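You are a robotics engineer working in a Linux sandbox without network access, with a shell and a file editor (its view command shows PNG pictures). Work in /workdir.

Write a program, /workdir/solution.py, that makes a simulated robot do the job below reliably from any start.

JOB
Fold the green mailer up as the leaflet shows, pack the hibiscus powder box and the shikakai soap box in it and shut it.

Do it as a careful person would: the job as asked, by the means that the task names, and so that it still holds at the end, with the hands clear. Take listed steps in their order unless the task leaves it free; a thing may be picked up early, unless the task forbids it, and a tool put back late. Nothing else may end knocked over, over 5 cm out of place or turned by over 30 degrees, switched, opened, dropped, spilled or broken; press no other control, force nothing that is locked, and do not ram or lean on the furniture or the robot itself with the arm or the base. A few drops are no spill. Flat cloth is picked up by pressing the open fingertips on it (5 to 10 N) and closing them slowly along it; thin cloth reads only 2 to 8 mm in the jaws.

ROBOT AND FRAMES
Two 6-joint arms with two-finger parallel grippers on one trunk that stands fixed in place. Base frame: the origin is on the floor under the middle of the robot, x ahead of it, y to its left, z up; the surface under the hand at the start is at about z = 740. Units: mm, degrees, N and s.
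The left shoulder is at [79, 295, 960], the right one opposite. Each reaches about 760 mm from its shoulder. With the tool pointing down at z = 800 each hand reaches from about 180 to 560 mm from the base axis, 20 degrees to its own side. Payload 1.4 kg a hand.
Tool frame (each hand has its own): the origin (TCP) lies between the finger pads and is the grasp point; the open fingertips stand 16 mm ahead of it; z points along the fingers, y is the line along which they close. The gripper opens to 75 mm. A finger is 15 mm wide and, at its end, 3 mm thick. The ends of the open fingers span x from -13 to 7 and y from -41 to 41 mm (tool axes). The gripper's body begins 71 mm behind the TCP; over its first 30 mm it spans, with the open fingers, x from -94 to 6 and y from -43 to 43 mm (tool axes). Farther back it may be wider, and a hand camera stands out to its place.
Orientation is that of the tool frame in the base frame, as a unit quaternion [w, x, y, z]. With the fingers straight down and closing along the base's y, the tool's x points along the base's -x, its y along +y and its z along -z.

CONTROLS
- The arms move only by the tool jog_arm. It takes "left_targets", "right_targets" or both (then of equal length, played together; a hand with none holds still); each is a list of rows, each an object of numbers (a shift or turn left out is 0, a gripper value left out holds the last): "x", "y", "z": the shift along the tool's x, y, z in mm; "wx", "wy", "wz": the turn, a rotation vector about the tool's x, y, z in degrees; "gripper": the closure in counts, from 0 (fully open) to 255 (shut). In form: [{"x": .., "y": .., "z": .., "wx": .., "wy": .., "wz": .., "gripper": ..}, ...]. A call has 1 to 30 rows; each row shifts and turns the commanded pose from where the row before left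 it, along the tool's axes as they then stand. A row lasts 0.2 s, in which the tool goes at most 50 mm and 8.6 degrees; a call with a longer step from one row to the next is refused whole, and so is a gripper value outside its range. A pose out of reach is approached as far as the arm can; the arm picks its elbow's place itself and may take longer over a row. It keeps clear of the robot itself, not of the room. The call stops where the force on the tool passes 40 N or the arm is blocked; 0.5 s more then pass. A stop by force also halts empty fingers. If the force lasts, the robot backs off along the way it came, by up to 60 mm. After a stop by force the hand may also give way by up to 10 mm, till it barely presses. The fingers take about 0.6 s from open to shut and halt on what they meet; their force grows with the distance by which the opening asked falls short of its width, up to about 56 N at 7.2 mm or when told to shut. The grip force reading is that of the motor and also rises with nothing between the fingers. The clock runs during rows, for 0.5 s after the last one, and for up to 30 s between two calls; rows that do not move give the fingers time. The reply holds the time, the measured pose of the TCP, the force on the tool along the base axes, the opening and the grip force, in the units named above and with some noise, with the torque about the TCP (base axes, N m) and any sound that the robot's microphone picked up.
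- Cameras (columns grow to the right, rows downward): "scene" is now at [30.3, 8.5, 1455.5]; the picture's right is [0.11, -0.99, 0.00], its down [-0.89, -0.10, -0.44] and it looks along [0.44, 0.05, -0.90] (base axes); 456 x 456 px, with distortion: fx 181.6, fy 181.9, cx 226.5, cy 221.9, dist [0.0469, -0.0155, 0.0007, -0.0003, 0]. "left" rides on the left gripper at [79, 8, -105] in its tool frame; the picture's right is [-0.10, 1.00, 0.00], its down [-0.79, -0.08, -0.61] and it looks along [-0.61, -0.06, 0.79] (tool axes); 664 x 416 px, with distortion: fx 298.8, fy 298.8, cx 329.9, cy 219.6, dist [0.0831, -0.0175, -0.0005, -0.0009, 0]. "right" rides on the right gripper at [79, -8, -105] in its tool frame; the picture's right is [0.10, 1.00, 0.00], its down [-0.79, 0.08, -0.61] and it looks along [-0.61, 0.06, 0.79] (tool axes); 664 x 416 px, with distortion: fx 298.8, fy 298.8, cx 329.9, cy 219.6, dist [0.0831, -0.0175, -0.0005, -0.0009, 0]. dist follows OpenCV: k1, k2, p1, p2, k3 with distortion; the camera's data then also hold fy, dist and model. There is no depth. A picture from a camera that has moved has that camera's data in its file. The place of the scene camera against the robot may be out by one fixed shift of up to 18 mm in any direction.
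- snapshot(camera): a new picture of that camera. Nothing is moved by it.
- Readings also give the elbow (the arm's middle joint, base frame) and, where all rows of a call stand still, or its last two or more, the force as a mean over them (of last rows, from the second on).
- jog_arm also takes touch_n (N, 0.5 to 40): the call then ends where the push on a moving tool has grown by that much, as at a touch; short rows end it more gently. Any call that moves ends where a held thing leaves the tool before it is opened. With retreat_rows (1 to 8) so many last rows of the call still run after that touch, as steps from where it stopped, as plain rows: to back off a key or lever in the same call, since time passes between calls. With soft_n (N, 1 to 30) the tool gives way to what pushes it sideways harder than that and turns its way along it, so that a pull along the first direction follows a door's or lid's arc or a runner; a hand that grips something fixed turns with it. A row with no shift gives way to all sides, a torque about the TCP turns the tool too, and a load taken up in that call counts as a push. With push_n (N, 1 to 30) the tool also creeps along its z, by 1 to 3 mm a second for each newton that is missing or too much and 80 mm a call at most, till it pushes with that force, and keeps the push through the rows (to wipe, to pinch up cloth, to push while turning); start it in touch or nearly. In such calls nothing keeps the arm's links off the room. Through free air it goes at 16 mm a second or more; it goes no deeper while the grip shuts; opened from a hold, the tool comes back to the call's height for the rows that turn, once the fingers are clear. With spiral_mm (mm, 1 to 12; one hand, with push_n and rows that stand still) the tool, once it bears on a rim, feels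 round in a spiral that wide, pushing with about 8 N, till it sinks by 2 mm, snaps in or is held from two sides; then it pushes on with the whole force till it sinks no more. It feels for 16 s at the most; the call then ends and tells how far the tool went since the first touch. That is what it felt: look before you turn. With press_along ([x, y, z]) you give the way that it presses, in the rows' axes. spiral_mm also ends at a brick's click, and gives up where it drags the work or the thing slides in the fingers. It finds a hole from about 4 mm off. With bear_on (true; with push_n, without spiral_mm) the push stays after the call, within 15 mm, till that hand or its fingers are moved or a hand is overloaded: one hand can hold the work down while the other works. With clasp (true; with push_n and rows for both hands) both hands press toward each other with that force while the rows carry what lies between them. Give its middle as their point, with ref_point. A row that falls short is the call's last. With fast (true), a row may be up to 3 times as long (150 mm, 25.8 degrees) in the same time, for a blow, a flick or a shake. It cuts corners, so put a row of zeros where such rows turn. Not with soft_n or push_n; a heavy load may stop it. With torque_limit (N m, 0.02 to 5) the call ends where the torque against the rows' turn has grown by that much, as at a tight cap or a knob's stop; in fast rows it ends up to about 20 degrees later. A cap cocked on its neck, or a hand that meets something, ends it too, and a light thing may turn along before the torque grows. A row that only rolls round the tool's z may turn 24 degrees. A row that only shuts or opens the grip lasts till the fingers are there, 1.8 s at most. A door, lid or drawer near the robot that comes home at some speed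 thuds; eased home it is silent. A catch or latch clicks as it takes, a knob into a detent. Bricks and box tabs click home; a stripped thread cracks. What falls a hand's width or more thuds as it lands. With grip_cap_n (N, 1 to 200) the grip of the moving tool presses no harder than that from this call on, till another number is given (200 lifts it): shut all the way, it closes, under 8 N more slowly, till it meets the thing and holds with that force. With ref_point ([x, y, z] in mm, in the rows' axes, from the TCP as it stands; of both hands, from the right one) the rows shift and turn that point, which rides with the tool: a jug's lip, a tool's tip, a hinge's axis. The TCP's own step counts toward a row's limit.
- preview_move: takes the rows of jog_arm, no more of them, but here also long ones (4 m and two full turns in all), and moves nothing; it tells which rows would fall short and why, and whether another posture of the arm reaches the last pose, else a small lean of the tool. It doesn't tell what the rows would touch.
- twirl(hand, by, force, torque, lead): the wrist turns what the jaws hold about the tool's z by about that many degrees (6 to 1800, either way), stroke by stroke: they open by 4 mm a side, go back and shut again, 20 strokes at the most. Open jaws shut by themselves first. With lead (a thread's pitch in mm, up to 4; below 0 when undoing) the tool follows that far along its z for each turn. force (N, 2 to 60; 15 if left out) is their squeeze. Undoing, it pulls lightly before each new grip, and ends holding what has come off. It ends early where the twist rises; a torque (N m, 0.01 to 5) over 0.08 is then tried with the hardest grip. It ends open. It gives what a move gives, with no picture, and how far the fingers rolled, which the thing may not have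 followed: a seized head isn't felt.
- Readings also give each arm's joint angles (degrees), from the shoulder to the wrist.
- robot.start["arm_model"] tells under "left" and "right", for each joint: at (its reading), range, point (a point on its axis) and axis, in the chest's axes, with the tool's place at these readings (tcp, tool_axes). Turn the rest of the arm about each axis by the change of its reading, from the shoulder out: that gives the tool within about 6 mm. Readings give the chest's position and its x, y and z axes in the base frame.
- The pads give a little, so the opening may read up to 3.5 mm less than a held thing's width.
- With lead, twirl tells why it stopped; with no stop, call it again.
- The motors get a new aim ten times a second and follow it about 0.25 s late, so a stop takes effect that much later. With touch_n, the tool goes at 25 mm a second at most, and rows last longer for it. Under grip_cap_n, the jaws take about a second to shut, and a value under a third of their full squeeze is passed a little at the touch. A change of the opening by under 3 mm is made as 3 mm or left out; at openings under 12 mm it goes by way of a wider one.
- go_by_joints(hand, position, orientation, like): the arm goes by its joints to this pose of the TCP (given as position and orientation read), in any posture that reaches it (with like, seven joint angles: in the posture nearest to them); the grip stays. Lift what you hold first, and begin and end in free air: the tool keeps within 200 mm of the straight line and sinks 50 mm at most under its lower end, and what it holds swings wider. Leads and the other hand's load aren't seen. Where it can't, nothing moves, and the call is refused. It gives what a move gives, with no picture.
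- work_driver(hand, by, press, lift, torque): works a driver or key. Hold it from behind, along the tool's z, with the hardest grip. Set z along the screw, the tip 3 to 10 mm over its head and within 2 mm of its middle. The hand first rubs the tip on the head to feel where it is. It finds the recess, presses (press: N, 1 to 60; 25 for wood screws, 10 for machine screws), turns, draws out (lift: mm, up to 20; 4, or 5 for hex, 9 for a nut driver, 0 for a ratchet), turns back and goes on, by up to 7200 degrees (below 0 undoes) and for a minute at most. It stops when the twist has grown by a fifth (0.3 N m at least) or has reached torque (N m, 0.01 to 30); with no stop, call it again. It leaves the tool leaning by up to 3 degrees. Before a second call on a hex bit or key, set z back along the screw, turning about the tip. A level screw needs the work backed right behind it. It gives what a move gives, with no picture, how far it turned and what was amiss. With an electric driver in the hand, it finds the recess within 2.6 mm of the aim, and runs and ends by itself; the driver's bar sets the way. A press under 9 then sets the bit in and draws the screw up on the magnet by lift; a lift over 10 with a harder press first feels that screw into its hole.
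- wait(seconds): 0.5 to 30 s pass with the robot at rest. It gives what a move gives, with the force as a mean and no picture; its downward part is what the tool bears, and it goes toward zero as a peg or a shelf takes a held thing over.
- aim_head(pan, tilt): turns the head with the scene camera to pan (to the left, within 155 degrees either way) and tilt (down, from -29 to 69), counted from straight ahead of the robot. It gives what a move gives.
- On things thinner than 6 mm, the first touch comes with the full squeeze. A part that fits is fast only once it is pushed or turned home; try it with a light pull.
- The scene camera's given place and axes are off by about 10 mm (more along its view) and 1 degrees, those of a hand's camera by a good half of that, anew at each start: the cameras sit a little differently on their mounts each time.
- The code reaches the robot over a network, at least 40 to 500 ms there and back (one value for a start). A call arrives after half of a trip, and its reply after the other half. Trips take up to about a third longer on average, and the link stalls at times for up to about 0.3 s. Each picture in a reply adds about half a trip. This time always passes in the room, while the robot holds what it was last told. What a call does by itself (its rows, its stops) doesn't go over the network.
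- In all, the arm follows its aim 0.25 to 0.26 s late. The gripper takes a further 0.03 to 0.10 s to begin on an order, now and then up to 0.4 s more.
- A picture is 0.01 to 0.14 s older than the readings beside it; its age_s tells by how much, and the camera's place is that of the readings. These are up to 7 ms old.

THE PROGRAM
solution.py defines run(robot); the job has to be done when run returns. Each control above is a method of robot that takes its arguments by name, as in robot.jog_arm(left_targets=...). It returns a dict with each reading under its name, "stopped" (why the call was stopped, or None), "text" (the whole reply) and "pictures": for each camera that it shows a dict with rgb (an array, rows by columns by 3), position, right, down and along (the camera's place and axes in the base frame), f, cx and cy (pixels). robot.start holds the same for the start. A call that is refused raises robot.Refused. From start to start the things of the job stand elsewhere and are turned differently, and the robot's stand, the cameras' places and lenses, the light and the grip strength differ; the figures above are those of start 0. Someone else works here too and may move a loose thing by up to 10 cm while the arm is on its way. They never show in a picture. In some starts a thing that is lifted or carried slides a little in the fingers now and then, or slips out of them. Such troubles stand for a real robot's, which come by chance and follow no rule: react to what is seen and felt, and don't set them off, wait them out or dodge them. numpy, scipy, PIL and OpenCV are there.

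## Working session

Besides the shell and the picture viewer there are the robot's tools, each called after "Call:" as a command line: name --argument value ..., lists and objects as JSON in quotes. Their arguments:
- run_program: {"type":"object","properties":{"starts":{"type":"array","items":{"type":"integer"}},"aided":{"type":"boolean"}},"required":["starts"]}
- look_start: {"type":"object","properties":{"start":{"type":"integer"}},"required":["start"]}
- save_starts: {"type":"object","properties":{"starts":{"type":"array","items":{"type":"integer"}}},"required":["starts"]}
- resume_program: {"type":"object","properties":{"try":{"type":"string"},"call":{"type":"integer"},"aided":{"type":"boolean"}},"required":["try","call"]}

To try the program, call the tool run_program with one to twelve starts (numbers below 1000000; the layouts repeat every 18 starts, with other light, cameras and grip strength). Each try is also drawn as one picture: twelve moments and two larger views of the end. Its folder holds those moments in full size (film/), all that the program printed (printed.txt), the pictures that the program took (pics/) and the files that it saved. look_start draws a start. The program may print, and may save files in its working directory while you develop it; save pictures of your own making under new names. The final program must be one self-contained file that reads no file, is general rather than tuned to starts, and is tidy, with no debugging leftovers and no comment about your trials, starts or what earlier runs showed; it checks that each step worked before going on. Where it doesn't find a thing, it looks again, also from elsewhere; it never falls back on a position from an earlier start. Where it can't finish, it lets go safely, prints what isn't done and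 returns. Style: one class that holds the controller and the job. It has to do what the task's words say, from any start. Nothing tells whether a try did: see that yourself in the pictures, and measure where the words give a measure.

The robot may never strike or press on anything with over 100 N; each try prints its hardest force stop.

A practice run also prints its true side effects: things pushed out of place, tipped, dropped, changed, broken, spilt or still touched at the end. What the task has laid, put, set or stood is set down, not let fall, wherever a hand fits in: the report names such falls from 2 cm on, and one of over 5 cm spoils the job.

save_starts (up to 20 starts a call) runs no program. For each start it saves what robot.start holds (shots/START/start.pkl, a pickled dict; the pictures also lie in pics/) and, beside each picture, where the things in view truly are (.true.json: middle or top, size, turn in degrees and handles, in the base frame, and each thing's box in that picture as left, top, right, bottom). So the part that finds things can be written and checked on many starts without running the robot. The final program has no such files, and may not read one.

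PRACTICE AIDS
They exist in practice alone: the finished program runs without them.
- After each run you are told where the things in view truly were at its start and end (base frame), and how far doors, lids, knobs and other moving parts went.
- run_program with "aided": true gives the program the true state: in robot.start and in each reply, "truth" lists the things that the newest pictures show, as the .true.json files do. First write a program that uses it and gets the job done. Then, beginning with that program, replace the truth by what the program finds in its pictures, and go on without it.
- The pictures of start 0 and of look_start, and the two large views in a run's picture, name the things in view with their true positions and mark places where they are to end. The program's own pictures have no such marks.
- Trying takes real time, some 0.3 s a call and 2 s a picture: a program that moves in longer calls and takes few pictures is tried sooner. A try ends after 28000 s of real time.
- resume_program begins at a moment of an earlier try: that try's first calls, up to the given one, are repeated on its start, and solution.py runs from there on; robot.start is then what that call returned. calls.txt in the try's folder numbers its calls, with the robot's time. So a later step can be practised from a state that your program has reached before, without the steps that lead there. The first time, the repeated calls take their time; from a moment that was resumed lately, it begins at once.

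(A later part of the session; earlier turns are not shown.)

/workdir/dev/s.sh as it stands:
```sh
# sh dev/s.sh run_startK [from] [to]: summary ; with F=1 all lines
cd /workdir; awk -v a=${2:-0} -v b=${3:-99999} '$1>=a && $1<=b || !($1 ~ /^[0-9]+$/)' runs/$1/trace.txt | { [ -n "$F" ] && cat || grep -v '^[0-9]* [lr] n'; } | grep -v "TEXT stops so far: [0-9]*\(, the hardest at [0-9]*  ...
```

```bash
cd /workdir; cat src/d_looking.py; cat dev/devwrap.py
```

```text
    # -------------------------------------------------------------------------------- looking

    def view(self, camera):
        picture = self.robot.snapshot(camera=camera)['pictures'][camera]
        arms = [self.balls(hand, self.joints(hand), self.reading[hand + '_opening']) for hand in SIDE]
        if camera == 'scene':
            given = nearest_rotation(np.transpose([picture[key] for key in ('right', 'down', 'along')]))
            axes, place = self.scene_camera or (given, np.array(picture['position'], float))
        else:
            axes, place = camera_pose(camera, self.errors[camera], self.joints(camera))
        view = make_view(picture, axes, place, arms, self.wood.get(camera, USUAL_WOOD))
        self.wood[camera] = view.wood
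        return view

    def viewpoints(self, hand, points, heights, opening, screens=None):
        """Free postures from which the hand's camera sees the points; screens are panels that may hide them.

        Gives the postures, the cameras' axes and places, and the share of the points in sight.
        """
        count, middle = 4000, points.mean(0)
        leans = self.random.uniform([-40, -45, 0], [40, 10, 0], (count, 3))
        tools = from_vector(leans) @ spin(Z, self.random.uniform(-120, 120, count)) @ DOWN
        tcps = self.random.uniform([-260, -260, heights[0]], [160, 260, heights[1]], (count, 3))
        q, margin = readings_for(hand, self.errors[hand], tcps + np.r_[middle[:2], TABLE], tools)
        q = q[margin > 10]
        axes, places = camera_pose(hand, self.errors[hand], q)
        local = (points - places[:, None]) @ axes
        right, down = np.moveaxis(local[..., :2] / np.maximum(local[..., 2:], 1), -1, 0)
        free = (down < -0.2) | (abs(right) > 0.1 + opening / 250 + 0.8 * (down + 0.2))
        free &= (abs(right) < 0.95) & (down > -0.64) & (down < 0.55) & (local[..., 2] > 130)
        if screens:
            free &= np.transpose([first_panel(point, places - point, screens) < 0 for point in points])
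        share = np.mean(free, 1)**(3 if screens else 1)
        best = np.argsort(-share)[:250]
        best = best[self.clearance(hand, q[best], opening) > 28]
        self.require(len(best) > 0, 'there is no place to look from')
        return q[best], axes[best], places[best], share[best]

    def close_view(self, hand, points, earlier=(), heights=(90, 300), screens=None):
        """A picture of the points from near by, and from another side than the earlier views."""
        q, _, places, share = self.viewpoints(hand, points, heights, 0, screens)
        sight = places - points.mean(0)
        merit = share / np.sqrt(norm(sight)) * np.minimum(1, unit(sight)[:, 2] / 0.7)
        for view in earlier:
            merit *= np.minimum(1, 0.3 + norm(unit(sight) - unit(view.place - points.mean(0))))
        merit *= 1 - 0.001 * abs(q - self.joints(hand)).max(1)
        self.travel(hand, q[np.argmax(merit)], 0)
        return self.view(hand)

    def card_points(self):
        return placed(card_samples(self.angles), self.pose)

    def roughly(self, scene, reach=120, turn=40):
        """The mailer's pose as the scene camera shows it."""
        pose = search_pose([scene], self.pose, self.angles, reach, turn)
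        return fit_mailer([scene], [(0.1, 0.01)], pose, self.angles, {}, (3, 2, 2))

    def mailer_moved(self):
        scene = self.view('scene')
        stayed = fit_mailer([scene], [(0.1, 0.01)], self.pose, self.angles, {}, (2, 2))
        if stayed.share > 0.6:
            return False
        found = self.roughly(scene)
        return pose_gap(found.pose, self.pose) > 15 and found.share > stayed.share + 0.15

    @staticmethod
    def loose_folds(angles):
        """The folds that are not shut in by a standing side."""
        return [name for name in FOLDS if name[:-1] not in ('top', 'inner', 'back ear', 'front ear')
                or angles['outer' + name[-1]] < STANDING]

    def read_folds(self, views, pose):
        """Fits the mailer to the views, trying each fold that is being worked on through its whole range."""
        doubts = [(1, 0.2)] * len(views)

        def fitted(pose, angles, reaches):
            spreads = {name: 4 for name in self.loose_folds(angles) if angles[name] != 0}
            return fit_mailer(views, doubts, pose, angles, spreads, reaches)

        fit = fitted(pose, self.angles, (9, 5, 3))
        angles = fit.angles
        for side in 'RL':
            if 'outer' + side in self.moving and angles['outer' + side] > 10:
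                angles = scan_folds(fit.views, fit.pose, angles, ['outer' + side, 'top' + side, 'inner' + side], SIDE_SHAPES)
        for name in [name for name in self.loose_folds(angles) if name in self.moving]:
            least = -12 if 'ear' in name or 'wing' in name else 0
            angles = scan_folds(fit.views, fit.pose, angles, [name], np.arange(least, 125, 4.0)[:, None])
        return fitted(fit.pose, angles, (5, 3, 2))

    def look(self, *hands):
        """Measures the mailer's pose and folds with the cameras of free hands."""
        if self.script is not None:
            return
        hands, views = (hands or tuple(SIDE)) * 2, []
        for attempt in range(3):
            for hand in hands[:2]:
                views.append(self.close_view(hand, self.card_points(), views))
            starts = [self.pose, search_pose(views[-2:], self.pose, self.angles, 40, 16)]
            if pose_gap(*starts) < 6:
                starts.pop()
            fit = max((self.read_folds(views[-3:], start) for start in starts), key=lambda fit: fit.share)
            if fit.share > 0.62 - 0.1 * attempt:
                self.pose, self.angles = fit.pose, fit.angles
                return
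            if not self.holding:
                self.rest(*SIDE)
                self.pose = self.roughly(self.view('scene'), 160, 180 if attempt else 60).pose
        raise Setback('the mailer cannot be made out')

    def on_the_table(self, point):
        return self.room is None or on_map(self.room.support, point) > -30

    def in_mailer(self, point):
        return np.all(abs((point - on_table(self.pose)[1]) @ spin(Z, self.pose[2]))[:2] < [72, 38])

    def spot_boxes(self, scene):
        """Notes where the scene camera shows the boxes that were not yet packed."""
        for name in sorted(set(BOXES) - self.packed):
            found = find_box(scene, name, self.on_the_table)
            if found and len(self.clicked) == 2 and self.in_mailer(on_table(found[0])[1]):
                self.packed.add(name)
            elif found and found[1] < 5:
                self.boxes[name] = found[0]

    def glance(self):
        """A quick look from above at the mailer and the boxes."""
        scene = self.view('scene')
        self.pose = self.roughly(scene).pose
        self.spot_boxes(scene)

    def locate_box(self, name):
        """Measures a box's pose with a hand's camera, searching for it if it is not where it was."""
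        views, screens = [], placed_frames(self.pose, self.angles)
        for attempt, searching in enumerate((False, False, False, True, True, False, False)):
            if attempt or name not in self.boxes:
                self.rest(*SIDE)
                self.spot_boxes(self.view('scene'))
                self.require(name not in self.packed, f'the {name} already lies in the mailer')
            if searching or name not in self.boxes:
                hand, heights = list(SIDE)[attempt % 2], (200, 320)
                points = MAP_POINTS[::12, ::12][self.room.support[::12, ::12] > 0]
                points = points[norm(points - ARM_BASE[hand]) < 750]
            else:
                hand, heights = 'left' if self.boxes[name][1] > 0 else 'right', (70, 240)
                hand = OTHER[hand] if attempt in (2, 6) and abs(self.boxes[name][1]) < 250 else hand
                points = box_corners(name, self.boxes[name])
                points += 0.3 * (points - points.mean(0)) * [1, 1, 0]
            views.append(self.close_view(hand, points, views, heights, screens))
            found = find_box(views[-1], name, self.on_the_table)
            if found and found[1] < (8 if searching or name not in self.boxes else 2.5):
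                self.boxes[name] = found[0]
                if found[1] < 2.5:
                    return
        self.boxes.pop(name, None)
        raise Setback(f'the {name} cannot be found')

    def survey(self):
        """Finds the blank, the boxes and the free room from above, with the arms drawn in."""
        for hand in SIDE:
            chain = forward(hand, np.linspace(self.joints(hand), REST, 16))
            self.play(hand, [(tcp, tool, FULL_OPENING) for tcp, tool in zip(chain.tcp, chain.tool)])
        for pan, tilt in ((0, 60), (-30, 55), (30, 55)):
            self.call('aim_head', pan=pan, tilt=tilt)
            scene = self.view('scene')
            self.pose = np.array([390.0, -100, 0])
            fit = self.roughly(scene, 220, 180)
            if fit.share > 0.3:
                self.pose = fit.pose
                self.spot_boxes(scene)
                self.room = map_room(scene, [], self.pose, self.boxes.values())
                return scene
        raise Setback('the flat mailer is not in sight')

    def sight_blank(self, hand, count, taken):
        """Pictures of the flat blank and the fingertips from postures that differ much."""
        q, axes, places, share = self.viewpoints(hand, self.card_points(), (55, 130), FULL_OPENING)
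        tips = CAMERA_AXES[hand].T @ (FINGER_END * [[1, 1, 1], [1, -1, 1]] - CAMERA_PLACE[hand]).T
        sight = np.swapaxes(axes @ tips, 1, 2)
        behind = places[:, None] + sight * (TABLE - places[:, None, 2:]) / np.minimum(sight[..., 2:], -1)
        card = depth_inside(panel_at((MAP_POINTS - on_table(self.pose)[1]) @ spin(Z, self.pose[2])) >= 0)
        on_card = np.mean(on_map(card, behind) > 35, 1)
        weights, chosen = np.array([2, 2, 1, 1, 1, 0.6]), []
        for i in range(count):
            apart = cdist(q * weights, np.array([REST, *taken, *chosen]) * weights).min(1)
            chosen.append(q[np.argmax(apart * np.minimum(share, 0.6)**2 * (1 + on_card * (i % 2) * 2))])
        sightings, fingertips = [], []
        for posture in sorted(chosen, key=lambda posture: posture[5]):
            self.travel(hand, posture, FULL_OPENING)
            view = self.view(hand)
            pose = search_pose([view], self.pose, {}, 60, 12)
            fit = fit_mailer([view], [(12, 3)], pose, self.angles, {}, (20, 12, 6, 4, 3, 2))
            fingertips += [(hand, view, *tip) for tip in find_fingertips(view, hand)]
            if fit.share > 0.6 and len(fit.edges[0].panel) > 50:
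                sightings.append((hand, self.joints(hand), view, fit.edges[0]))
        self.rest(hand)
        return sightings, fingertips

    def calibrate(self):
        """Learns how arms and cameras differ from their readings, with the flat blank as the pattern."""
        sightings, fingertips = [], []
        for _ in range(4):
            scene = self.view('scene')
            before = self.roughly(scene).pose
            for hand in SIDE:
                taken = [q for seen_by, q, _, _ in sightings if seen_by == hand]
                if len(taken) < 6 or sum(tip[0] == hand for tip in fingertips) < 3:
                    more, tips = self.sight_blank(hand, max(8 - len(taken), 4), taken)
                    sightings, fingertips = sightings + more, fingertips + tips
            scene = self.view('scene')
            after = self.roughly(scene).pose
            if pose_gap(after, before) > 6:
                self.pose, sightings = after, []
                continue
            for _ in range(2):
                pose, errors, misfits = solve_arm_errors(self.errors, self.pose, sightings, fingertips)
                sightings = [sighting for sighting, misfit in zip(sightings, misfits) if misfit < 1.5]
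                if len(sightings) == len(misfits):
                    break
            if all(sum(s[0] == hand for s in sightings) >= 6 and sum(t[0] == hand for t in fingertips) >= 3
                   for hand in SIDE):
                self.pose, self.errors = pose, errors
                self.align_scene(scene, after, sightings)
                return
        raise Setback('the cameras could not be calibrated')

    def align_scene(self, scene, apparent, sightings):
        """Corrects the scene camera so that it agrees with the hands, and maps the room again."""
        for doubt in ((0.1, 0.01), (10, 0.7)):
            fit = fit_mailer([scene], [doubt], apparent, self.angles, {}, (3, 2, 2))
            turn, apparent = spin(Z, self.pose[2] - fit.pose[2]), self.pose
            place = turn @ (fit.views[0].place - on_table(fit.pose)[1]) + on_table(self.pose)[1]
            scene = scene._replace(axes=turn @ fit.views[0].axes, place=place)
        self.scene_camera = scene.axes, scene.place
        self.spot_boxes(scene)
        views = [view._replace(**dict(zip(('axes', 'place'), camera_pose(hand, self.errors[hand], q))))
                 for hand, q, view, _ in sightings]
        self.room = map_room(scene, views, self.pose, self.boxes.values())


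# ======================= development wrapper (not part of the program) =======================
import pickle, time, os, traceback, re
np.set_printoptions(precision=1, suppress=True, linewidth=220)
TN={'front wall':'front','back wall':'back','lid':'lid','tuck flap':'tuck'}
for _a,_b in (('right','R'),('left','L')):
    TN.update({_a+' outer wall':'outer'+_b,_a+' wall top':'top'+_b,_a+' inner wall':'inner'+_b,_a+' back ear':'back ear'+_b,_a+' front ear':'front ear'+_b,_a+' lid wing':'wing'+_b})
def sh(n): return n.replace('back ear','be').replace('front ear','fe').replace('outer','o').replace('inner','i').replace('top','t').replace('wing','w')
def fm(v,d=0): return ','.join(f'%.{d}f'%a for a in v)
class Spy:
    def __init__(s,robot,job): s.r=robot; s.job=job; s.Refused=robot.Refused; s.start=robot.start
    def __getattr__(s,name):
        def f(**kw):
            r=getattr(s.r,name)(**kw); j=s.job; j.calls+=1; j.take_truth(r)
            odd=[l for l in r['text'].splitlines() if not re.match(r'(time|left_|right_|chest|head pan|left joints|right joints|heard: click|stops so far)',l)]
            if odd and name!='snapshot': j.log('TEXT',' | '.join(odd)[:400])
            if name=='snapshot': j.last_pic=(kw['camera'],r['pictures'][kw['camera']])
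            return r
        return f
class Dev(MailerJob):
    def __init__(s,robot):
        s.calls=0; s.tang={}; s.tpose=None; s.tbox={}; s.shown={}; s.t0=time.time(); s.npic=0
        MailerJob.__init__(s,Spy(robot,s))
    def log(s,*a): open('trace.txt','a').write(' '.join(map(str,(s.calls,*a)))+'\n')
    def take_truth(s,r):
        piv={}
        for t in r.get('truth') or []:
            n=TN.get(t['name'][13:])
            if n: s.tang[n]=t['now']; piv[n]=t['pivot']
            if t['name'].endswith(' box'): s.tbox[t['name']]=np.array([*t['centre'],t['yaw'],t.get('tilt',0)])
            if t['name']=='green mailer': s.tpose=np.array([*t['centre'][:2],t['yaw']]); s.tlift=(t['centre'][2]-741,t['tilt'])
    def off(s):
        if s.tpose is None or s.pose is None: return ''
        d=s.tpose-s.pose; return 'mv'+fm([*(spin(Z,-s.pose[2])@[*d[:2],0])[:2]*[s.flip,1],wrap(d[2])*s.flip],1)+(' lift%.0f,%.0f'%s.tlift if max(s.tlift)>1 else '')
    def play(s,hand,rows,cap=None):
        try: MailerJob.play(s,hand,rows,cap)
        finally:
            if rows and s.pose is not None:
                ch={n:round(a) for n,a in s.tang.items() if abs(a-s.shown.get(n,0))>1.5}; s.shown.update({n:s.tang[n] for n in ch}); r=s.reading; o=f'{hand[0]} n{len(rows)}'
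                if hand in s.goal and norm(s.reached(hand)-s.goal[hand].place)<40: o+=f" g{fm(s.goal[hand].place)} e{fm(s.reached(hand)-s.goal[hand].place)} F{fm(spin(Z,-s.pose[2])@r[hand+'_wrist_force']*[s.flip,1,1])} op{r[hand+'_opening']:.1f}/{r[hand+'_gripper_force']:.0f}"
                else: o+=' fly '+fm(r[hand+'_position'])+' e%.0f'%norm(s.measured(hand)[0]-s.aim[hand][0])
                s.log(o,s.off(),' '.join(f'{sh(n)}={a}' for n,a in s.mirrored(ch).items()),'CLICK'*('heard: click' in r['text']),r['stopped'] or '')
    def view(s,camera):
        v=MailerJob.view(s,camera); os.makedirs('v',exist_ok=True)
        pickle.dump(dict(cam=camera,pic=s.last_pic[1],read={k:a for k,a in s.reading.items() if k!='pictures'},x=s.errors,scene=s.scene_camera,pose=s.pose,angles=s.angles,tpose=s.tpose,tang=dict(s.tang),tbox=dict(s.tbox),locked=set(s.clicked)),open(f'v/{s.calls:04d}.pkl','wb')); return v
    def read_folds(s,views,pose):
        f=MailerJob.read_folds(s,views,pose); s.share=max(f.share,s.share); return f
    def look(s,*hands):
        if s.script is not None: return
        t=time.time(); s.share=0; MailerJob.look(s,*hands)
        s.log('LOOK %.2f %.0fs'%(s.share,time.time()-t),fm(s.pose),s.off(),' '.join(f'{sh(n)}={a:.0f}'+(f'/{s.tang[n]:.0f}' if n in s.tang and abs(s.tang[n]-a)>2 else '') for n,a in s.angles.items() if abs(a)>2 or abs(s.tang.get(n,0))>2))
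    def locate_box(s,name):
        MailerJob.locate_box(s,name); s.log('BOX',name[:4],fm(s.boxes[name]),'true',fm(s.tbox.get(name,[])))
    def save(s,name):
        d={k:v for k,v in s.__dict__.items() if k not in('robot','reading','last_pic')}; d['room']=tuple(s.room) if s.room else None; d['goal']={}
        pickle.dump(d,open(f'state_{s.calls}.pkl','wb')); s.log('SAVE',name,'t%.0f real%.0f'%(s.reading['time'],time.time()-s.t0))
    def load_state(s,run,call):
        s.__dict__.update(pickle.load(open(f'/workdir/runs/{run}/state_{call}.pkl','rb'))); s.moving=FOLDS; s.room=Room(*s.room); s.t0=time.time(); s.clicked=s.__dict__.pop('locked',s.clicked)
    def prepare(s,stage):
        t=time.time(); v=MailerJob.prepare(s,stage); sc=s.rehearse(v)[0]
        s.log('PREP',stage.title[4:18],fm(s.pose),v.flip,v.worker,'leeway %.0f'%s.leeway(sc,s.pose[None])[0],'%.0fs'%(time.time()-t)); s.save('prepared'); return v
    def course(s,cost,toll):
        tc,path=MailerJob.course(s,cost,toll); s.log('COURSE',fm(path[0]),'->',fm(path[-1]),'cost %.0f togo %.0f'%(at_poses(cost,path[-1:])[0],at_poses(tc,path[:1])[0])); return tc,path
    def attempt(s,stage):
        if s.RESUME and s.FIRST:
            if s.FIRST not in stage.title: return
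            s.FIRST=None
        if not stage.done(): s.save(stage.title)
        if s.STOP and s.STOP in stage.title: raise Setback('dev stop')
        MailerJob.attempt(s,stage)
    def call(s,control,**kw):
        try: MailerJob.call(s,control,**kw)
        except Setback as e: s.log('SETBACK',e); raise
    def require(s,c,trouble):
        if s.script is None and not c: s.log('SETBACK',trouble)
        MailerJob.require(s,c,trouble)
    def dwell(s,seconds):
        MailerJob.dwell(s,seconds)
        if s.script is None and s.RESUME and seconds>=20: s.robot.snapshot(camera='scene'); s.log('DWELL',*[f'{sh(n)}={a:.1f}' for n,a in s.mirrored(s.tang).items() if n in('back','lid','tuck','front')])
    def glance(s): MailerJob.glance(s); s.log('GLANCE',fm(s.pose),s.off())
    def begin(s):
        if s.RESUME:
            s.load_state(*s.RESUME[:2])
            if len(s.RESUME)>2:
                s.calls=s.RESUME[2]; s.aim={h:s.measured(h) for h in SIDE}; s.take_truth(s.reading); s.pose=s.tpose.copy(); s.angles={**s.angles,**s.tang}; s.recover(); s.glance(); s.look()
            return s.stages(min((1,-1),key=s.swing_cost) if s.angles['back']<30 else 1)
        st=MailerJob.begin(s); s.log('CAL',fm(s.pose),s.off(),*[fm(e,1) for e in s.errors.values()]); return st
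    RESUME=None; STOP=None; FIRST=None
def _logged(n):
    def f(s,*a,**k):
        if s.script is None: s.log('>',n,*[x if isinstance(x,str) else fm(x) for x in a if isinstance(x,str) or isinstance(x,np.ndarray) and x.shape==(3,) and n in('put','pick')])
        return getattr(MailerJob,n)(s,*a,**k)
    return f
for _n in 'pry take_edge hold_down hold_front push_ear nudge_back crease_side roll_side seat_side crease_flap squeeze_flap carry drag park put pick draw_box make_way lift_wing recover'.split(): setattr(Dev,_n,_logged(_n))
def main(robot,table={},stop=None):
    t=robot.start['time']; Dev.RESUME=None; Dev.STOP=stop
    if t>0: Dev.RESUME,Dev.FIRST,Dev.STOP=table[min(table,key=lambda k:abs(k-t))]
    s=Dev(robot)
    try: s.do()
    except Exception: s.log(traceback.format_exc()); print('CRASH',traceback.format_exc()[-300:])
    s.log('END real%.0f'%(time.time()-s.t0))
```

```bash
cd /workdir; for r in 090_start83 089_start58; do echo "=== $r"; n=$(grep "SAVE the lid is not shut" runs/$r/trace.txt | head -1 | cut -d' ' -f1); F=1 W=150 sh dev/s.sh $r $n $((n+75)) | grep -v " fly "; done; ls runs | grep -E "^08[3-8]" | tr '\n' ' '
```

```text
=== 090_start83
864 LOOK 0.78 6s 428,-66,-91 mv-1.9,1.0,0.0 f=89 b=89 oR=91 tR=82/80 iR=98 beR=90 feR=90 wR=94 oL=89 tL=82 iL=98 beL=90 feL=90 wL=94
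864 SAVE the lid is not shut t2138 real1541
865 COURSE 428,-66,-91 -> 440,0,-68 cost 0 togo 28
865 > carry
867 l n19 g-28,-59,110 e-1,-2,0 F-2,-1,-1 op32.0/0 mv1.9,1.0,-0.0   
869 l n2 g-28,-58,76 e1,-1,2 F0,0,0 op32.0/0 mv1.9,1.0,-0.0   
870 l n1 g-28,-58,76 e-0,0,1 F-1,-1,0 op32.0/0 mv1.9,1.0,-0.0   
871 l n1 g-28,-58,76 e0,-0,0 F-1,-0,0 op32.0/0 mv1.9,1.0,-0.0   
872 l n5 g-28,-57,36 e1,-0,0 F0,0,-0 op32.0/0 mv1.9,1.0,-0.0   
873 l n4 g-28,-57,36 e-0,-1,-2 F0,0,1 op2.1/58 mv2.0,-0.0,-0.0   
874 l n10 g-28,-57,36 e2,-5,-3 F-3,-2,0 op2.1/58 mv5.5,-7.7,-1.5   
875 l n9 g-28,-57,114 e-2,-3,-8 F-1,0,-1 op30.2/0 mv5.9,-6.8,-1.5   
879 LOOK 0.75 4s 435,-6,-69 mv2.5,0.2,-0.3 f=90 b=89 oR=89 tR=82/80 iR=98 beR=90 feR=90 wR=94 [L] wL=95
879 PREP lid is not shu 435,-6,-69 -1 left leeway 13 20s
879 SAVE prepared t2167 real1561
880 > hold_front
882 r n19 g-42,-56,110 e-3,-2,1 F1,-1,0 op32.0/0 mv-2.5,0.2,0.3   
884 r n2 g-42,-56,76 e-2,0,1 F-0,-0,1 op32.0/0 mv-2.5,0.2,0.3   
885 r n1 g-42,-56,76 e0,-0,-0 F-0,-1,1 op32.0/0 mv-2.5,0.2,0.3   
886 r n5 g-42,-56,36 e-0,0,1 F-1,0,1 op32.0/0 mv-2.5,0.2,0.3   
887 r n4 g-42,-57,36 e0,-0,-1 F-1,0,1 op2.1/58 mv-2.2,-0.7,0.3   
888 r n13 g-42,-57,35 e-1,-2,-3 F0,0,16 op2.1/58 mv-2.2,-0.7,0.3   
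892 LOOK 0.75 10s 434,-9,-69 mv0.3,0.7,0.3 f=90 b=89 oR=90 tR=82/80 iR=98 beR=90 feR=90 wR=94 oL=89 tL=82 iL=98 beL=90 feL=90 wL=93
892 > crease_flap tuck
893 l n15 g101,60,253 e0,-2,-4 F0,1,-0 op35.9/0 mv0.3,0.7,0.3   
894 l n1 g80,60,233 e1,-2,1 F1,0,1 op35.9/0 mv0.3,0.7,0.3   
895 l n1 g80,60,233 e1,-1,-1 F-0,-0,0 op35.9/0 mv0.3,0.7,0.3   
896 l n1 g80,60,233 e0,0,-1 F1,-1,-1 op35.9/0 mv0.3,0.7,0.3   
897 l n1 g80,60,233 e-0,1,-0 F1,-1,-1 op35.9/0 mv0.3,0.7,0.3   
898 l n4 g57,60,210 e-0,1,3 F1,-1,0 op35.9/0 mv0.3,0.7,0.3   
899 l n4 g57,60,210 e-1,2,3 F0,0,0 op2.1/58 mv0.3,0.7,0.3 tuck=2  
900 l n21 g57,25,183 e1,2,0 F3,-1,2 op2.1/58 mv0.3,0.7,0.3 tuck=79  
902 l n13 g91,13,226 e-3,2,1 F-2,1,-2 op35.9/0 mv0.3,0.7,0.3 tuck=44  
906 LOOK 0.80 12s 436,-8,-69 mv0.4,-1.1,0.4 f=90 b=89 tuck=45 oR=91 tR=82/80 iR=98 beR=90 feR=90 wR=95 oL=88 tL=82 iL=98 beL=90 feL=90 wL=93
906 > squeeze_flap tuck
907 l n11 g20,53,255 e2,-2,1 F4,-5,-3 op41.1/0 mv0.4,-1.1,0.4   
908 l n1 g20,52,226 e1,-1,0 F-3,3,1 op41.1/0 mv0.4,-1.1,0.4   
909 l n1 g20,52,226 e1,-1,-1 F1,-1,0 op41.1/0 mv0.4,-1.1,0.4   
910 l n1 g20,52,226 e-2,0,0 F2,-2,-0 op41.1/0 mv0.4,-1.1,0.4   
911 l n1 g20,52,226 e-1,1,0 F-1,1,0 op41.1/0 mv0.4,-1.1,0.4   
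912 l n18 g20,44,180 e7,-5,-3 F3,-2,4 op54.1/0 mv0.4,-1.1,0.4 lid=15 b=91 tuck=57  
913 l n7 g20,43,154 e6,-12,18 F5,-1,12 op39.5/2 mv0.4,-1.1,0.4 lid=16 tuck=74  
914 l n4 g20,46,147 e6,-16,24 F7,-4,13 op33.0/2 mv0.4,-1.1,0.4 tuck=76  
915 l n2 g20,46,147 e6,-17,24 F7,-2,15 op33.0/2 mv0.4,-1.1,0.4   
916 r n11 g-42,-57,113 e1,-7,-7 F0,-0,-2 op29.9/0 mv-5.5,3.0,0.4 lid=19 tuck=24  
918 l n2 g20,37,145 e7,-15,-8 F-0,-1,4 op32.8/0 mv-4.8,1.2,0.4 lid=38  
919 l n3 g20,27,142 e9,-4,-15 F1,2,1 op32.8/0 mv-4.8,1.2,-0.6 lid=41  
920 l n3 g20,19,138 e9,-3,-15 F-3,3,2 op32.5/0 mv-4.8,1.2,-0.6 lid=47  
921 l n3 g20,11,133 e9,-4,-15 F-0,2,2 op32.5/0 mv-3.7,-1.6,-1.6 lid=54  
922 l n3 g20,3,127 e10,-2,-14 F-1,2,3 op32.5/0 mv-3.7,-1.6,-1.6 lid=60  
923 l n3 g20,-4,121 e9,-1,-10 F2,-0,5 op32.5/0 mv-3.9,-3.9,-2.6 lid=64  
924 l n3 g20,-10,113 e9,-0,-10 F0,0,3 op32.5/0 mv-3.9,-3.9,-2.6 lid=72  
925 l n3 g20,-15,105 e9,0,-11 F1,1,4 op32.5/0 mv-3.9,-3.9,-2.6 lid=80  
926 l n3 g20,-19,97 e5,0,-9 F-1,1,3 op32.8/0 mv-3.9,-3.9,-2.6 lid=86  
927 l n3 g20,-23,88 e3,3,0 F1,-1,4 op32.5/0 mv-3.9,-3.9,-2.6   
928 r n16 g-45,13,150 e-2,-1,-1 F-0,-5,0 op0.0/44 mv-3.9,-3.9,-2.6   
929 r n2 g-45,-6,108 e-2,-1,-4 F-1,3,0 op0.0/44 mv-3.9,-3.9,-2.6   
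930 r n1 g-45,-6,108 e-1,-1,-2 F0,-1,-1 op0.0/44 mv-3.9,-3.9,-2.6   
931 r n1 g-45,-6,108 e0,1,1 F0,0,-1 op0.0/43 mv-3.9,-3.9,-2.6   
932 r n1 g-45,-6,108 e0,1,1 F-1,1,-1 op0.0/44 mv-3.9,-3.9,-2.6   
933 r n8 g-45,-12,95 e-0,-9,-5 F-1,-3,2 op0.0/44 mv-3.9,-3.9,-2.6   
934 l n22 g55,-46,138 e0,1,-2 F-1,-0,-2 op40.6/0 mv0.5,-9.7,-2.6 lid=74  
935 r n22 g-45,-18,62 e-1,-7,9 F-1,-2,14 op0.0/44 mv0.5,-9.7,-2.6 lid=87 tuck=33  
938 r n41 g-45,-17,79 e2,0,3 F-1,4,1 op0.0/44 mv0.5,-9.7,-2.6 lid=80 tuck=35 f=91  
939 r n2 g-45,-6,137 e2,0,-1 F0,-3,-1 op0.0/44 mv0.5,-9.7,-2.6 lid=63  
=== 089_start58
1040 LOOK 0.87 4s 421,-67,-88 mv2.0,-1.1,-0.4 f=89 b=89 oR=90 tR=82/74 iR=98/105 beR=90 feR=90 wR=93 [L] wL=94
1040 SAVE the lid is not shut t2409 real1714
1041 COURSE 421,-67,-88 -> 440,0,-68 cost 0 togo 26
1041 > carry
1043 l n16 g-28,-58,110 e-2,-0,4 F3,4,1 op32.1/0 mv-2.0,-1.1,0.4   
1045 l n2 g-28,-57,76 e-1,1,4 F-0,1,1 op32.1/0 mv-2.0,-1.1,0.4   
1046 l n1 g-28,-57,76 e-1,1,0 F0,1,1 op32.1/0 mv-2.0,-1.1,0.4   
1047 l n1 g-28,-57,76 e-0,-0,-1 F1,1,1 op32.1/0 mv-2.0,-1.1,0.4   
1048 l n1 g-28,-57,76 e0,-1,-1 F-2,-2,0 op32.1/0 mv-2.0,-1.1,0.4   
1049 l n5 g-28,-57,36 e2,-0,1 F1,-0,1 op32.1/0 mv-2.0,-1.1,0.4   
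1050 l n4 g-28,-57,36 e2,-1,1 F-2,-1,1 op2.2/58 mv-1.9,1.9,0.4   
1051 l n8 g-28,-57,36 e4,-7,1 F0,-0,-1 op2.2/58 mv3.6,-6.9,-0.5   
1052 l n9 g-28,-57,114 e1,-6,-8 F1,-1,-1 op30.2/0 mv3.1,-5.6,-0.5   
1056 LOOK 0.81 5s 437,-7,-68 mv-2.3,0.2,-0.0 f=89 b=89 oR=89 tR=82/74 iR=98/105 beR=90 feR=90 wR=93 oL=91 tL=82 iL=98 beL=90 feL=90 wL=94
1056 PREP lid is not shu 437,-7,-68 -1 left leeway 14 23s
1056 SAVE prepared t2441 real1738
1057 > hold_front
1058 r n18 g-42,-58,110 e-1,-3,1 F0,-1,1 op32.1/0 mv2.3,0.2,0.0   
1060 r n2 g-42,-57,76 e-2,2,3 F-1,3,0 op32.1/0 mv2.3,0.2,0.0   
1061 r n1 g-42,-57,76 e0,-1,-1 F0,0,1 op32.1/0 mv2.3,0.2,0.0   
1062 r n1 g-42,-57,76 e1,-1,-1 F0,-2,-2 op32.1/0 mv2.3,0.2,0.0   
1063 r n1 g-42,-57,76 e-0,0,-0 F1,-2,0 op32.1/0 mv2.3,0.2,0.0   
1064 r n4 g-42,-57,36 e1,2,2 F0,-1,0 op32.1/0 mv2.3,0.2,0.0   
1065 r n4 g-42,-57,36 e0,1,1 F-1,0,2 op2.2/58 mv2.5,2.5,0.0   
1066 r n12 g-42,-57,37 e-2,-2,-3 F0,-1,14 op2.2/58 mv2.5,2.5,0.0   
1070 LOOK 0.81 9s 438,-7,-68 mv2.8,1.5,0.2 f=90 b=89 oR=90 tR=82/74 iR=98/105 beR=90 feR=90 wR=93 [L] wL=93
1070 > crease_flap tuck
1071 l n11 g101,60,253 e1,-2,0 F1,-1,-1 op36.0/0 mv2.8,1.5,0.2   
1072 l n1 g80,60,233 e0,0,2 F0,-1,0 op36.0/0 mv2.8,1.5,0.2   
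1073 l n1 g80,60,233 e-1,-0,1 F0,0,1 op36.0/0 mv2.8,1.5,0.2   
1074 l n1 g80,60,233 e0,0,0 F-1,1,1 op36.0/0 mv2.8,1.5,0.2   
1075 l n4 g57,59,210 e0,0,-1 F1,0,2 op36.0/0 mv2.8,1.5,0.2   
1076 l n4 g57,59,210 e-0,0,-1 F1,1,2 op2.1/58 mv2.8,1.5,0.2 lid=-2  
1077 l n21 g57,25,183 e2,2,-0 F3,-1,6 op2.1/58 mv2.8,1.5,0.2 lid=0 tuck=77  
1079 l n13 g91,13,226 e-2,2,-1 F-3,2,0 op36.1/0 mv1.8,1.1,0.2 tuck=43  
1083 LOOK 0.82 10s 437,-7,-68 mv1.9,1.8,0.1 f=90 b=89 tuck=43 oR=89 tR=82/74 iR=98/105 beR=90 feR=90 wR=93 oL=89 tL=82 iL=98 beL=90 feL=90 wL=94
1083 > squeeze_flap tuck
1084 l n24 g20,54,256 e-0,-1,3 F0,-1,0 op40.0/0 mv1.9,1.8,0.1   
1085 l n1 g20,53,227 e1,-1,0 F-1,3,1 op40.0/0 mv1.9,1.8,0.1   
1086 l n1 g20,53,227 e1,-1,-0 F0,-0,-1 op40.0/0 mv1.9,1.8,0.1   
1087 l n1 g20,53,227 e0,0,2 F4,-5,-2 op40.0/0 mv1.9,1.8,0.1   
1088 l n1 g20,53,227 e-0,-0,2 F0,-0,1 op40.0/0 mv1.9,1.8,0.1   
1089 l n18 g20,44,180 e6,-6,-2 F-3,3,6 op54.0/0 mv1.9,1.8,0.1 b=91 lid=12 tuck=71  
1090 l n7 g20,43,154 e4,-11,20 F5,-1,14 op39.5/2 mv1.9,1.8,0.1 tuck=80  
1091 l n4 g20,46,146 e4,-14,27 F7,-2,15 op33.2/2 mv1.9,1.8,0.1 lid=10 tuck=83  
1092 l n2 g20,46,146 e4,-14,27 F7,-2,14 op33.0/1 mv1.9,1.8,0.1   
1093 r n11 g-42,-57,115 e0,-3,-5 F-1,2,-1 op30.2/0 mv-1.4,4.7,0.1 lid=5 tuck=115  
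1095 l n2 g20,36,145 e-1,-9,-8 F-0,0,2 op33.0/1 mv-1.4,4.7,0.1 lid=10 tuck=140  
1096 l n3 g20,27,142 e-1,-5,-8 F-3,3,3 op33.0/1 mv-1.4,4.7,0.1 lid=13  
1097 l n3 g20,19,138 e0,-2,-7 F-5,3,3 op33.2/2 mv-0.7,2.9,-0.9 lid=16 tuck=143  
1098 l n3 g20,10,133 e0,-2,-7 F-1,1,3 op33.2/2 mv-0.7,2.9,-0.9 lid=23  
1099 l n3 g20,3,127 e1,-1,-7 F-2,3,1 op33.3/3 mv-0.7,2.9,-0.9 lid=30  
1100 l n3 g20,-4,120 e1,-2,-6 F-1,1,3 op33.2/2 mv0.4,0.1,-0.9 lid=36  
1101 l n3 g20,-10,113 e2,-2,-5 F1,-0,4 op33.2/3 mv0.8,-0.9,0.1 lid=43  
1102 l n3 g20,-15,105 e2,-1,-5 F1,-0,5 op33.2/2 mv0.8,-0.9,0.1 lid=50  
1103 l n3 g20,-19,96 e2,-0,-5 F1,-2,4 op33.2/2 mv0.8,-0.9,0.1 lid=57  
1104 l n3 g20,-23,87 e2,1,-5 F0,-1,4 op33.3/3 mv-0.5,-0.3,0.1 lid=64  
1105 r n16 g-45,13,150 e-2,-2,0 F-0,1,1 op0.0/41 mv-0.5,-0.3,0.1   
1106 r n2 g-45,-6,108 e-2,-2,-4 F-1,3,-0 op0.0/40 mv-0.5,-0.3,0.1   
1107 r n1 g-45,-6,108 e0,-2,-3 F-0,0,-1 op0.0/41 mv-0.5,-0.3,0.1   
1108 r n1 g-45,-6,108 e0,1,2 F-0,1,0 op0.0/41 mv-0.5,-0.3,0.1   
1109 r n1 g-45,-6,108 e0,1,2 F0,1,-1 op0.0/40 mv-0.5,-0.3,0.1   
1110 r n8 g-45,-12,95 e-1,3,1 F-0,1,2 op0.0/41 mv-0.5,-0.3,0.1   
1111 l n22 g55,-46,137 e-2,2,-1 F-1,-0,-2 op41.2/0 mv1.0,1.4,1.1 tuck=105  
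1112 r n22 g-45,-18,62 e-1,-1,2 F-0,-3,11 op0.0/41 mv-0.5,-0.3,2.1 lid=91 tuck=89  
1115 r n40 g-45,-17,79 e1,-0,-1 F-0,0,-0 op0.0/41 mv-0.1,-1.2,2.1 tL=74  
083_start11 084_start2 085_start11 086_start19 086_start21 086_start26 086_start31 087_start22 087_start23 087_start24 087_start25 088_start39 088_start40 088_start41 088_start43 088_start44 088_start47 088_start48 088_start51 088_start52 
```

```bash
cd /workdir; sed -n 1,215p src/a_geometry.py
```

```text
"""Fold the green mailer as its leaflet shows, pack the two boxes in it and shut it.

Units are mm, degrees, N and s. The mailer's frame has its origin on the table under the middle
of the base panel, y toward the lid and z up. A pose of the mailer is (x, y, yaw) in the base frame.
"""
import re
from collections import namedtuple
from functools import partial
from itertools import islice, product

import cv2
import numpy as np
from scipy.ndimage import distance_transform_edt, grey_erosion, map_coordinates, uniform_filter
from scipy.optimize import least_squares
from scipy.sparse.csgraph import dijkstra
from scipy.spatial.distance import cdist
from scipy.spatial.transform import Rotation

X, Y, Z = np.eye(3)
TABLE = 740.0


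# ---------------------------------------------------------------------------------- geometry

def unit(v):
    v = np.asarray(v, float)
    return v / (np.linalg.norm(v, axis=-1, keepdims=True) + 1e-12)


def norm(v):
    return np.sqrt(np.sum(np.square(v), -1))


def cos_sin(degrees):
    return np.cos(np.radians(degrees)), np.sin(np.radians(degrees))


def wrap(degrees):
    return (degrees + 180) % 360 - 180


def spin(axis, degrees):
    """Rotation about an axis; an array of angles gives an array of matrices."""
    x, y, z = axis
    k = np.array([[0, -z, y], [z, 0, -x], [-y, x, 0]]) / np.sqrt(x * x + y * y + z * z)
    c, s = cos_sin(np.asarray(degrees, float)[..., None, None])
    return np.eye(3) + s * k + (1 - c) * (k @ k)


def turned(rotation, v):
    """Rotations applied to vectors, both with any leading dimensions."""
    return (rotation @ np.asarray(v, float)[..., None])[..., 0]


def from_vector(degrees):
    return Rotation.from_rotvec(np.radians(degrees)).as_matrix()


def to_vector(rotation):
    return np.degrees(Rotation.from_matrix(rotation).as_rotvec())


def nearest_rotation(matrix):
    u, _, v = np.linalg.svd(matrix)
    return u @ v


def pointing(z, x):
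    """Tool orientation with the fingers along z and the tool's x as near to x as can be."""
    z = unit(z)
    x = unit(x - z * (x @ z))
    return np.array([x, np.cross(z, x), z]).T


def on_table(pose):
    """Rotation and origin of a frame that lies on the table at (x, y, yaw)."""
    pose = np.asarray(pose, float)
    return spin(Z, pose[..., 2]), pose * [1, 1, 0] + TABLE * Z


def cuboid_gap(points, cuboids):
    """Distance of each point from the nearest of some cuboids (rotation, centre, half sizes)."""
    gap = np.full(points.shape[:-1], 1e3)
    for rotation, centre, half in cuboids:
        gap = np.minimum(gap, norm(np.maximum(abs((points - centre) @ rotation) - half, 0)))
    return gap


# ------------------------------------------------------------------------------------- arms

SIDE = {'left': 1, 'right': -1}
OTHER = {'left': 'right', 'right': 'left'}
ARM_BASE = {hand: np.array([60, 300.0 * side, 960]) for hand, side in SIDE.items()}
LIMITS = np.array([[-148, 173], [-88, 118], [2, 175], [-88, 88], [2, 178], [-118, 118]], float)
STIFFNESS = np.array([80, 80, 80, 10, 10, 10.0])          # of the joints, N m per radian
UPPER_ARM, FOREARM, WRIST_DROP = 264.0, np.array([245, 0, 60.0]), 74.0
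FLANGE_TO_TCP = np.array([-44, 0, -166.3])
DOWN = np.diag([-1.0, 1, -1])
TIP = np.array([0, 0, 16.0])                              # between the fingertips, tool frame
FULL_OPENING = 75.0
TRUNK_OUTLINE = np.array([166, 425.0])                    # half sizes of the plate that bears the arms
PEDESTAL = 92.0                                           # radius of the column under that plate
TRUNK = [(np.eye(3), np.array(centre, float), np.array(half, float)) for centre, half in (
    ((0, 0, 828), (*TRUNK_OUTLINE, 29)), ((77, 300, 920), (56, 56, 85)), ((77, -300, 920), (56, 56, 85)),
    ((5, 0, 1170), (40, 40, 320)))]                       # plate, shoulders and the head's mast

# The arm as balls (x, y, z, radius): on the forearm, on the wrist, on the gripper, on a finger.
FOREARM_BALLS = np.array([(0, 0, 0, 52)] + [(x, 0, 58, 40) for x in (0, 48, 96, 144, 192)], float)
WRIST_BALLS = np.array([(0, -14, 74, 42), (0, 14, 74, 42), (48, 0, 5, 35), (72, 0, 5, 35)], float)
BODY_BALLS = np.array([(x, y, -83, 22) for x in (-76, -44, -12) for y in (-24, 24)]
                      + [(-44, 0, z, 34) for z in (-112, -140, -168)]
                      + [(83, -10, -113, 22), (83, 10, -113, 22), (15, 0, -118, 14),
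                         (42, 0, -118, 14), (-84, 0, -101, 21)], float)
FINGER_BALLS = np.array([(0, 2, 11, 5), (0, 3, 1, 6), (-11, 3, 1, 6), (-2, 4, -12, 8),
                         (-20, 4, -12, 8), (-4, 6, -27, 10), (-32, 6, -27, 10), (-7, 9, -44, 13),
                         (-28, 9, -44, 13), (-48, 9, -44, 13), (-9, 13, -58, 14),
                         (-38, 13, -58, 14), (-68, 13, -58, 14)], float)
RADII = np.concatenate([FOREARM_BALLS, WRIST_BALLS, BODY_BALLS, FINGER_BALLS, FINGER_BALLS])[:, 3]
ARM_BALLS = len(FOREARM_BALLS) + len(WRIST_BALLS)
BULKY_BALLS = ARM_BALLS + len(BODY_BALLS)

Chain = namedtuple('Chain', 'tcp tool pivots axes forearm wrist')


def forward(hand, q):
    """The arm at joint angles q (any leading dimensions)."""
    side, q = SIDE[hand], np.asarray(q, float)
    yawed = spin(Z, -side * q[..., 0])
    upper = yawed @ spin(Y, q[..., 1])
    forearm = upper @ spin(Y, q[..., 2] - 90)
    wrist = forearm @ spin(Y, q[..., 3] - 90)
    rolled = wrist @ spin(X, side * (q[..., 4] - 90))
    flange = rolled @ spin(Z, side * q[..., 5])
    shoulder = ARM_BASE[hand] + 20 * yawed[..., 0]
    elbow = shoulder + UPPER_ARM * upper[..., 2]
    knuckle = elbow + forearm @ FOREARM
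    centre = knuckle - WRIST_DROP * wrist[..., 2]
    pivots = np.stack([ARM_BASE[hand] + 0 * elbow, shoulder, elbow, knuckle, centre, centre], -2)
    axes = np.stack([-side * yawed[..., 2]] + [yawed[..., 1]] * 3
                    + [side * wrist[..., 0], side * rolled[..., 2]], -2)
    return Chain(centre + flange @ FLANGE_TO_TCP, flange @ DOWN, pivots, axes, forearm, wrist)


def inverse(hand, tcp, tool):
    """Joint angles for tool poses, and how far they stay from the joints' and the reach's limits."""
    side, flange = SIDE[hand], tool @ DOWN
    centre = tcp - flange @ FLANGE_TO_TCP - ARM_BASE[hand]
    yaw = np.arctan2(centre[..., 1], centre[..., 0])
    m = spin(Z, -np.degrees(yaw)) @ flange
    pitch = np.arctan2(m[..., 0, 2], m[..., 2, 2])
    out = norm(centre[..., :2]) - 20 + WRIST_DROP * np.sin(pitch)
    up = centre[..., 2] + WRIST_DROP * np.cos(pitch)
    span, fore = np.hypot(out, up), norm(FOREARM)
    bend = np.arccos(np.clip((span**2 - UPPER_ARM**2 - fore**2) / (2 * UPPER_ARM * fore), -1, 1))
    lift = np.arctan2(out, up) - np.arctan2(fore * np.sin(bend), UPPER_ARM + fore * np.cos(bend))
    elbow = bend + np.arctan2(FOREARM[2], FOREARM[0])
    q = np.degrees(np.stack([-side * yaw, lift, elbow, pitch + np.pi - lift - elbow,
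                             np.pi / 2 - side * np.arcsin(np.clip(m[..., 1, 2], -1, 1)),
                             side * np.arctan2(m[..., 1, 0], m[..., 1, 1])], -1))
    return q, np.minimum(joint_margin(q), (UPPER_ARM + fore - span) / 2)


def joint_margin(q):
    return np.minimum(q - LIMITS[:, 0], LIMITS[:, 1] - q).min(-1)


def arm_balls(chain, opening):
    """Centres of the balls that stand for the arm; their radii are RADII."""
    finger = FINGER_BALLS[:, :3] + Y * opening / 2
    parts = ((FOREARM_BALLS, chain.forearm, chain.pivots[..., 2, :]),
             (WRIST_BALLS, chain.wrist, chain.pivots[..., 4, :]),
             (np.r_[BODY_BALLS[:, :3], finger, finger * [1, -1, 1]], chain.tool, chain.tcp))
    return np.concatenate([balls[:, :3] @ np.swapaxes(rotation, -1, -2) + origin[..., None, :]
                           for balls, rotation, origin in parts], -2)


def arm_gap(balls, others):
    """The gap between one arm, short of its gripper, and the bulk of the other."""
    apart = norm(balls[..., :ARM_BALLS, None, :] - others[..., None, :BULKY_BALLS, :])
    return (apart - RADII[:BULKY_BALLS] - RADII[:ARM_BALLS, None]).min((-2, -1))


def joint_torques(chain, point, force, torque=np.zeros(3)):
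    """Torques (N m) at the joints from a force at a point and a torque in N mm."""
    moments = np.cross(point[..., None, :] - chain.pivots, force[..., None, :]) + torque[..., None, :]
    return (chain.axes * moments).sum(-1) / 1000


def gravity_torques(hand, q):
    """Torques of the links' weights on the three joints that sag under them."""
    chain = forward(hand, q)
    p = np.moveaxis(chain.pivots, -2, 0)
    loads = (((p[1] + p[2]) / 2, 1.2, 1), ((p[2] + p[3]) / 2, 1.0, 2), ((p[3] + p[4]) / 2, 0.4, 3),
             (p[4], 0.4, 4), (chain.tcp + chain.tool @ [-36, 0, -90], 0.7, 5))
    return sum(joint_torques(chain, point, -9.81 * mass * Z) * (np.arange(6) <= joint)
               for point, mass, joint in loads)[..., 1:4]


# What is unknown of an arm: joint offsets (0:6), sag (6:9), shift (9:12) and tilt (12:14) of its
# base, shift (14:17) and turn (17:20) of its camera.
ERROR_MEAN = np.r_[np.zeros(6), 0.03, 0.03, 0.25, np.zeros(11)]
ERROR_SPREAD = np.r_[0.5, 0.6, 0.6, 2.5, 2, 2.5, 0.06, 0.08, 0.3, 9, 6, 5, 0.3, 0.5, [4] * 3, [0.3] * 3]
CAMERA_PLACE = {hand: np.array([79.2, 7.85 * side, -104.7]) for hand, side in SIDE.items()}
CAMERA_AXES = {hand: nearest_rotation([[-0.0976 * side, -0.7865, -0.6099],
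                                       [0.9952, -0.0771 * side, -0.0598 * side],
                                       [0, -0.6128, 0.7902]]) for hand, side in SIDE.items()}


def sag_of(errors, gravity):
    sag = np.zeros(gravity.shape[:-1] + (6,))
    sag[..., 1:4] = errors[6:9] * gravity
    return sag


def true_pose(hand, errors, q, gravity=None):
```

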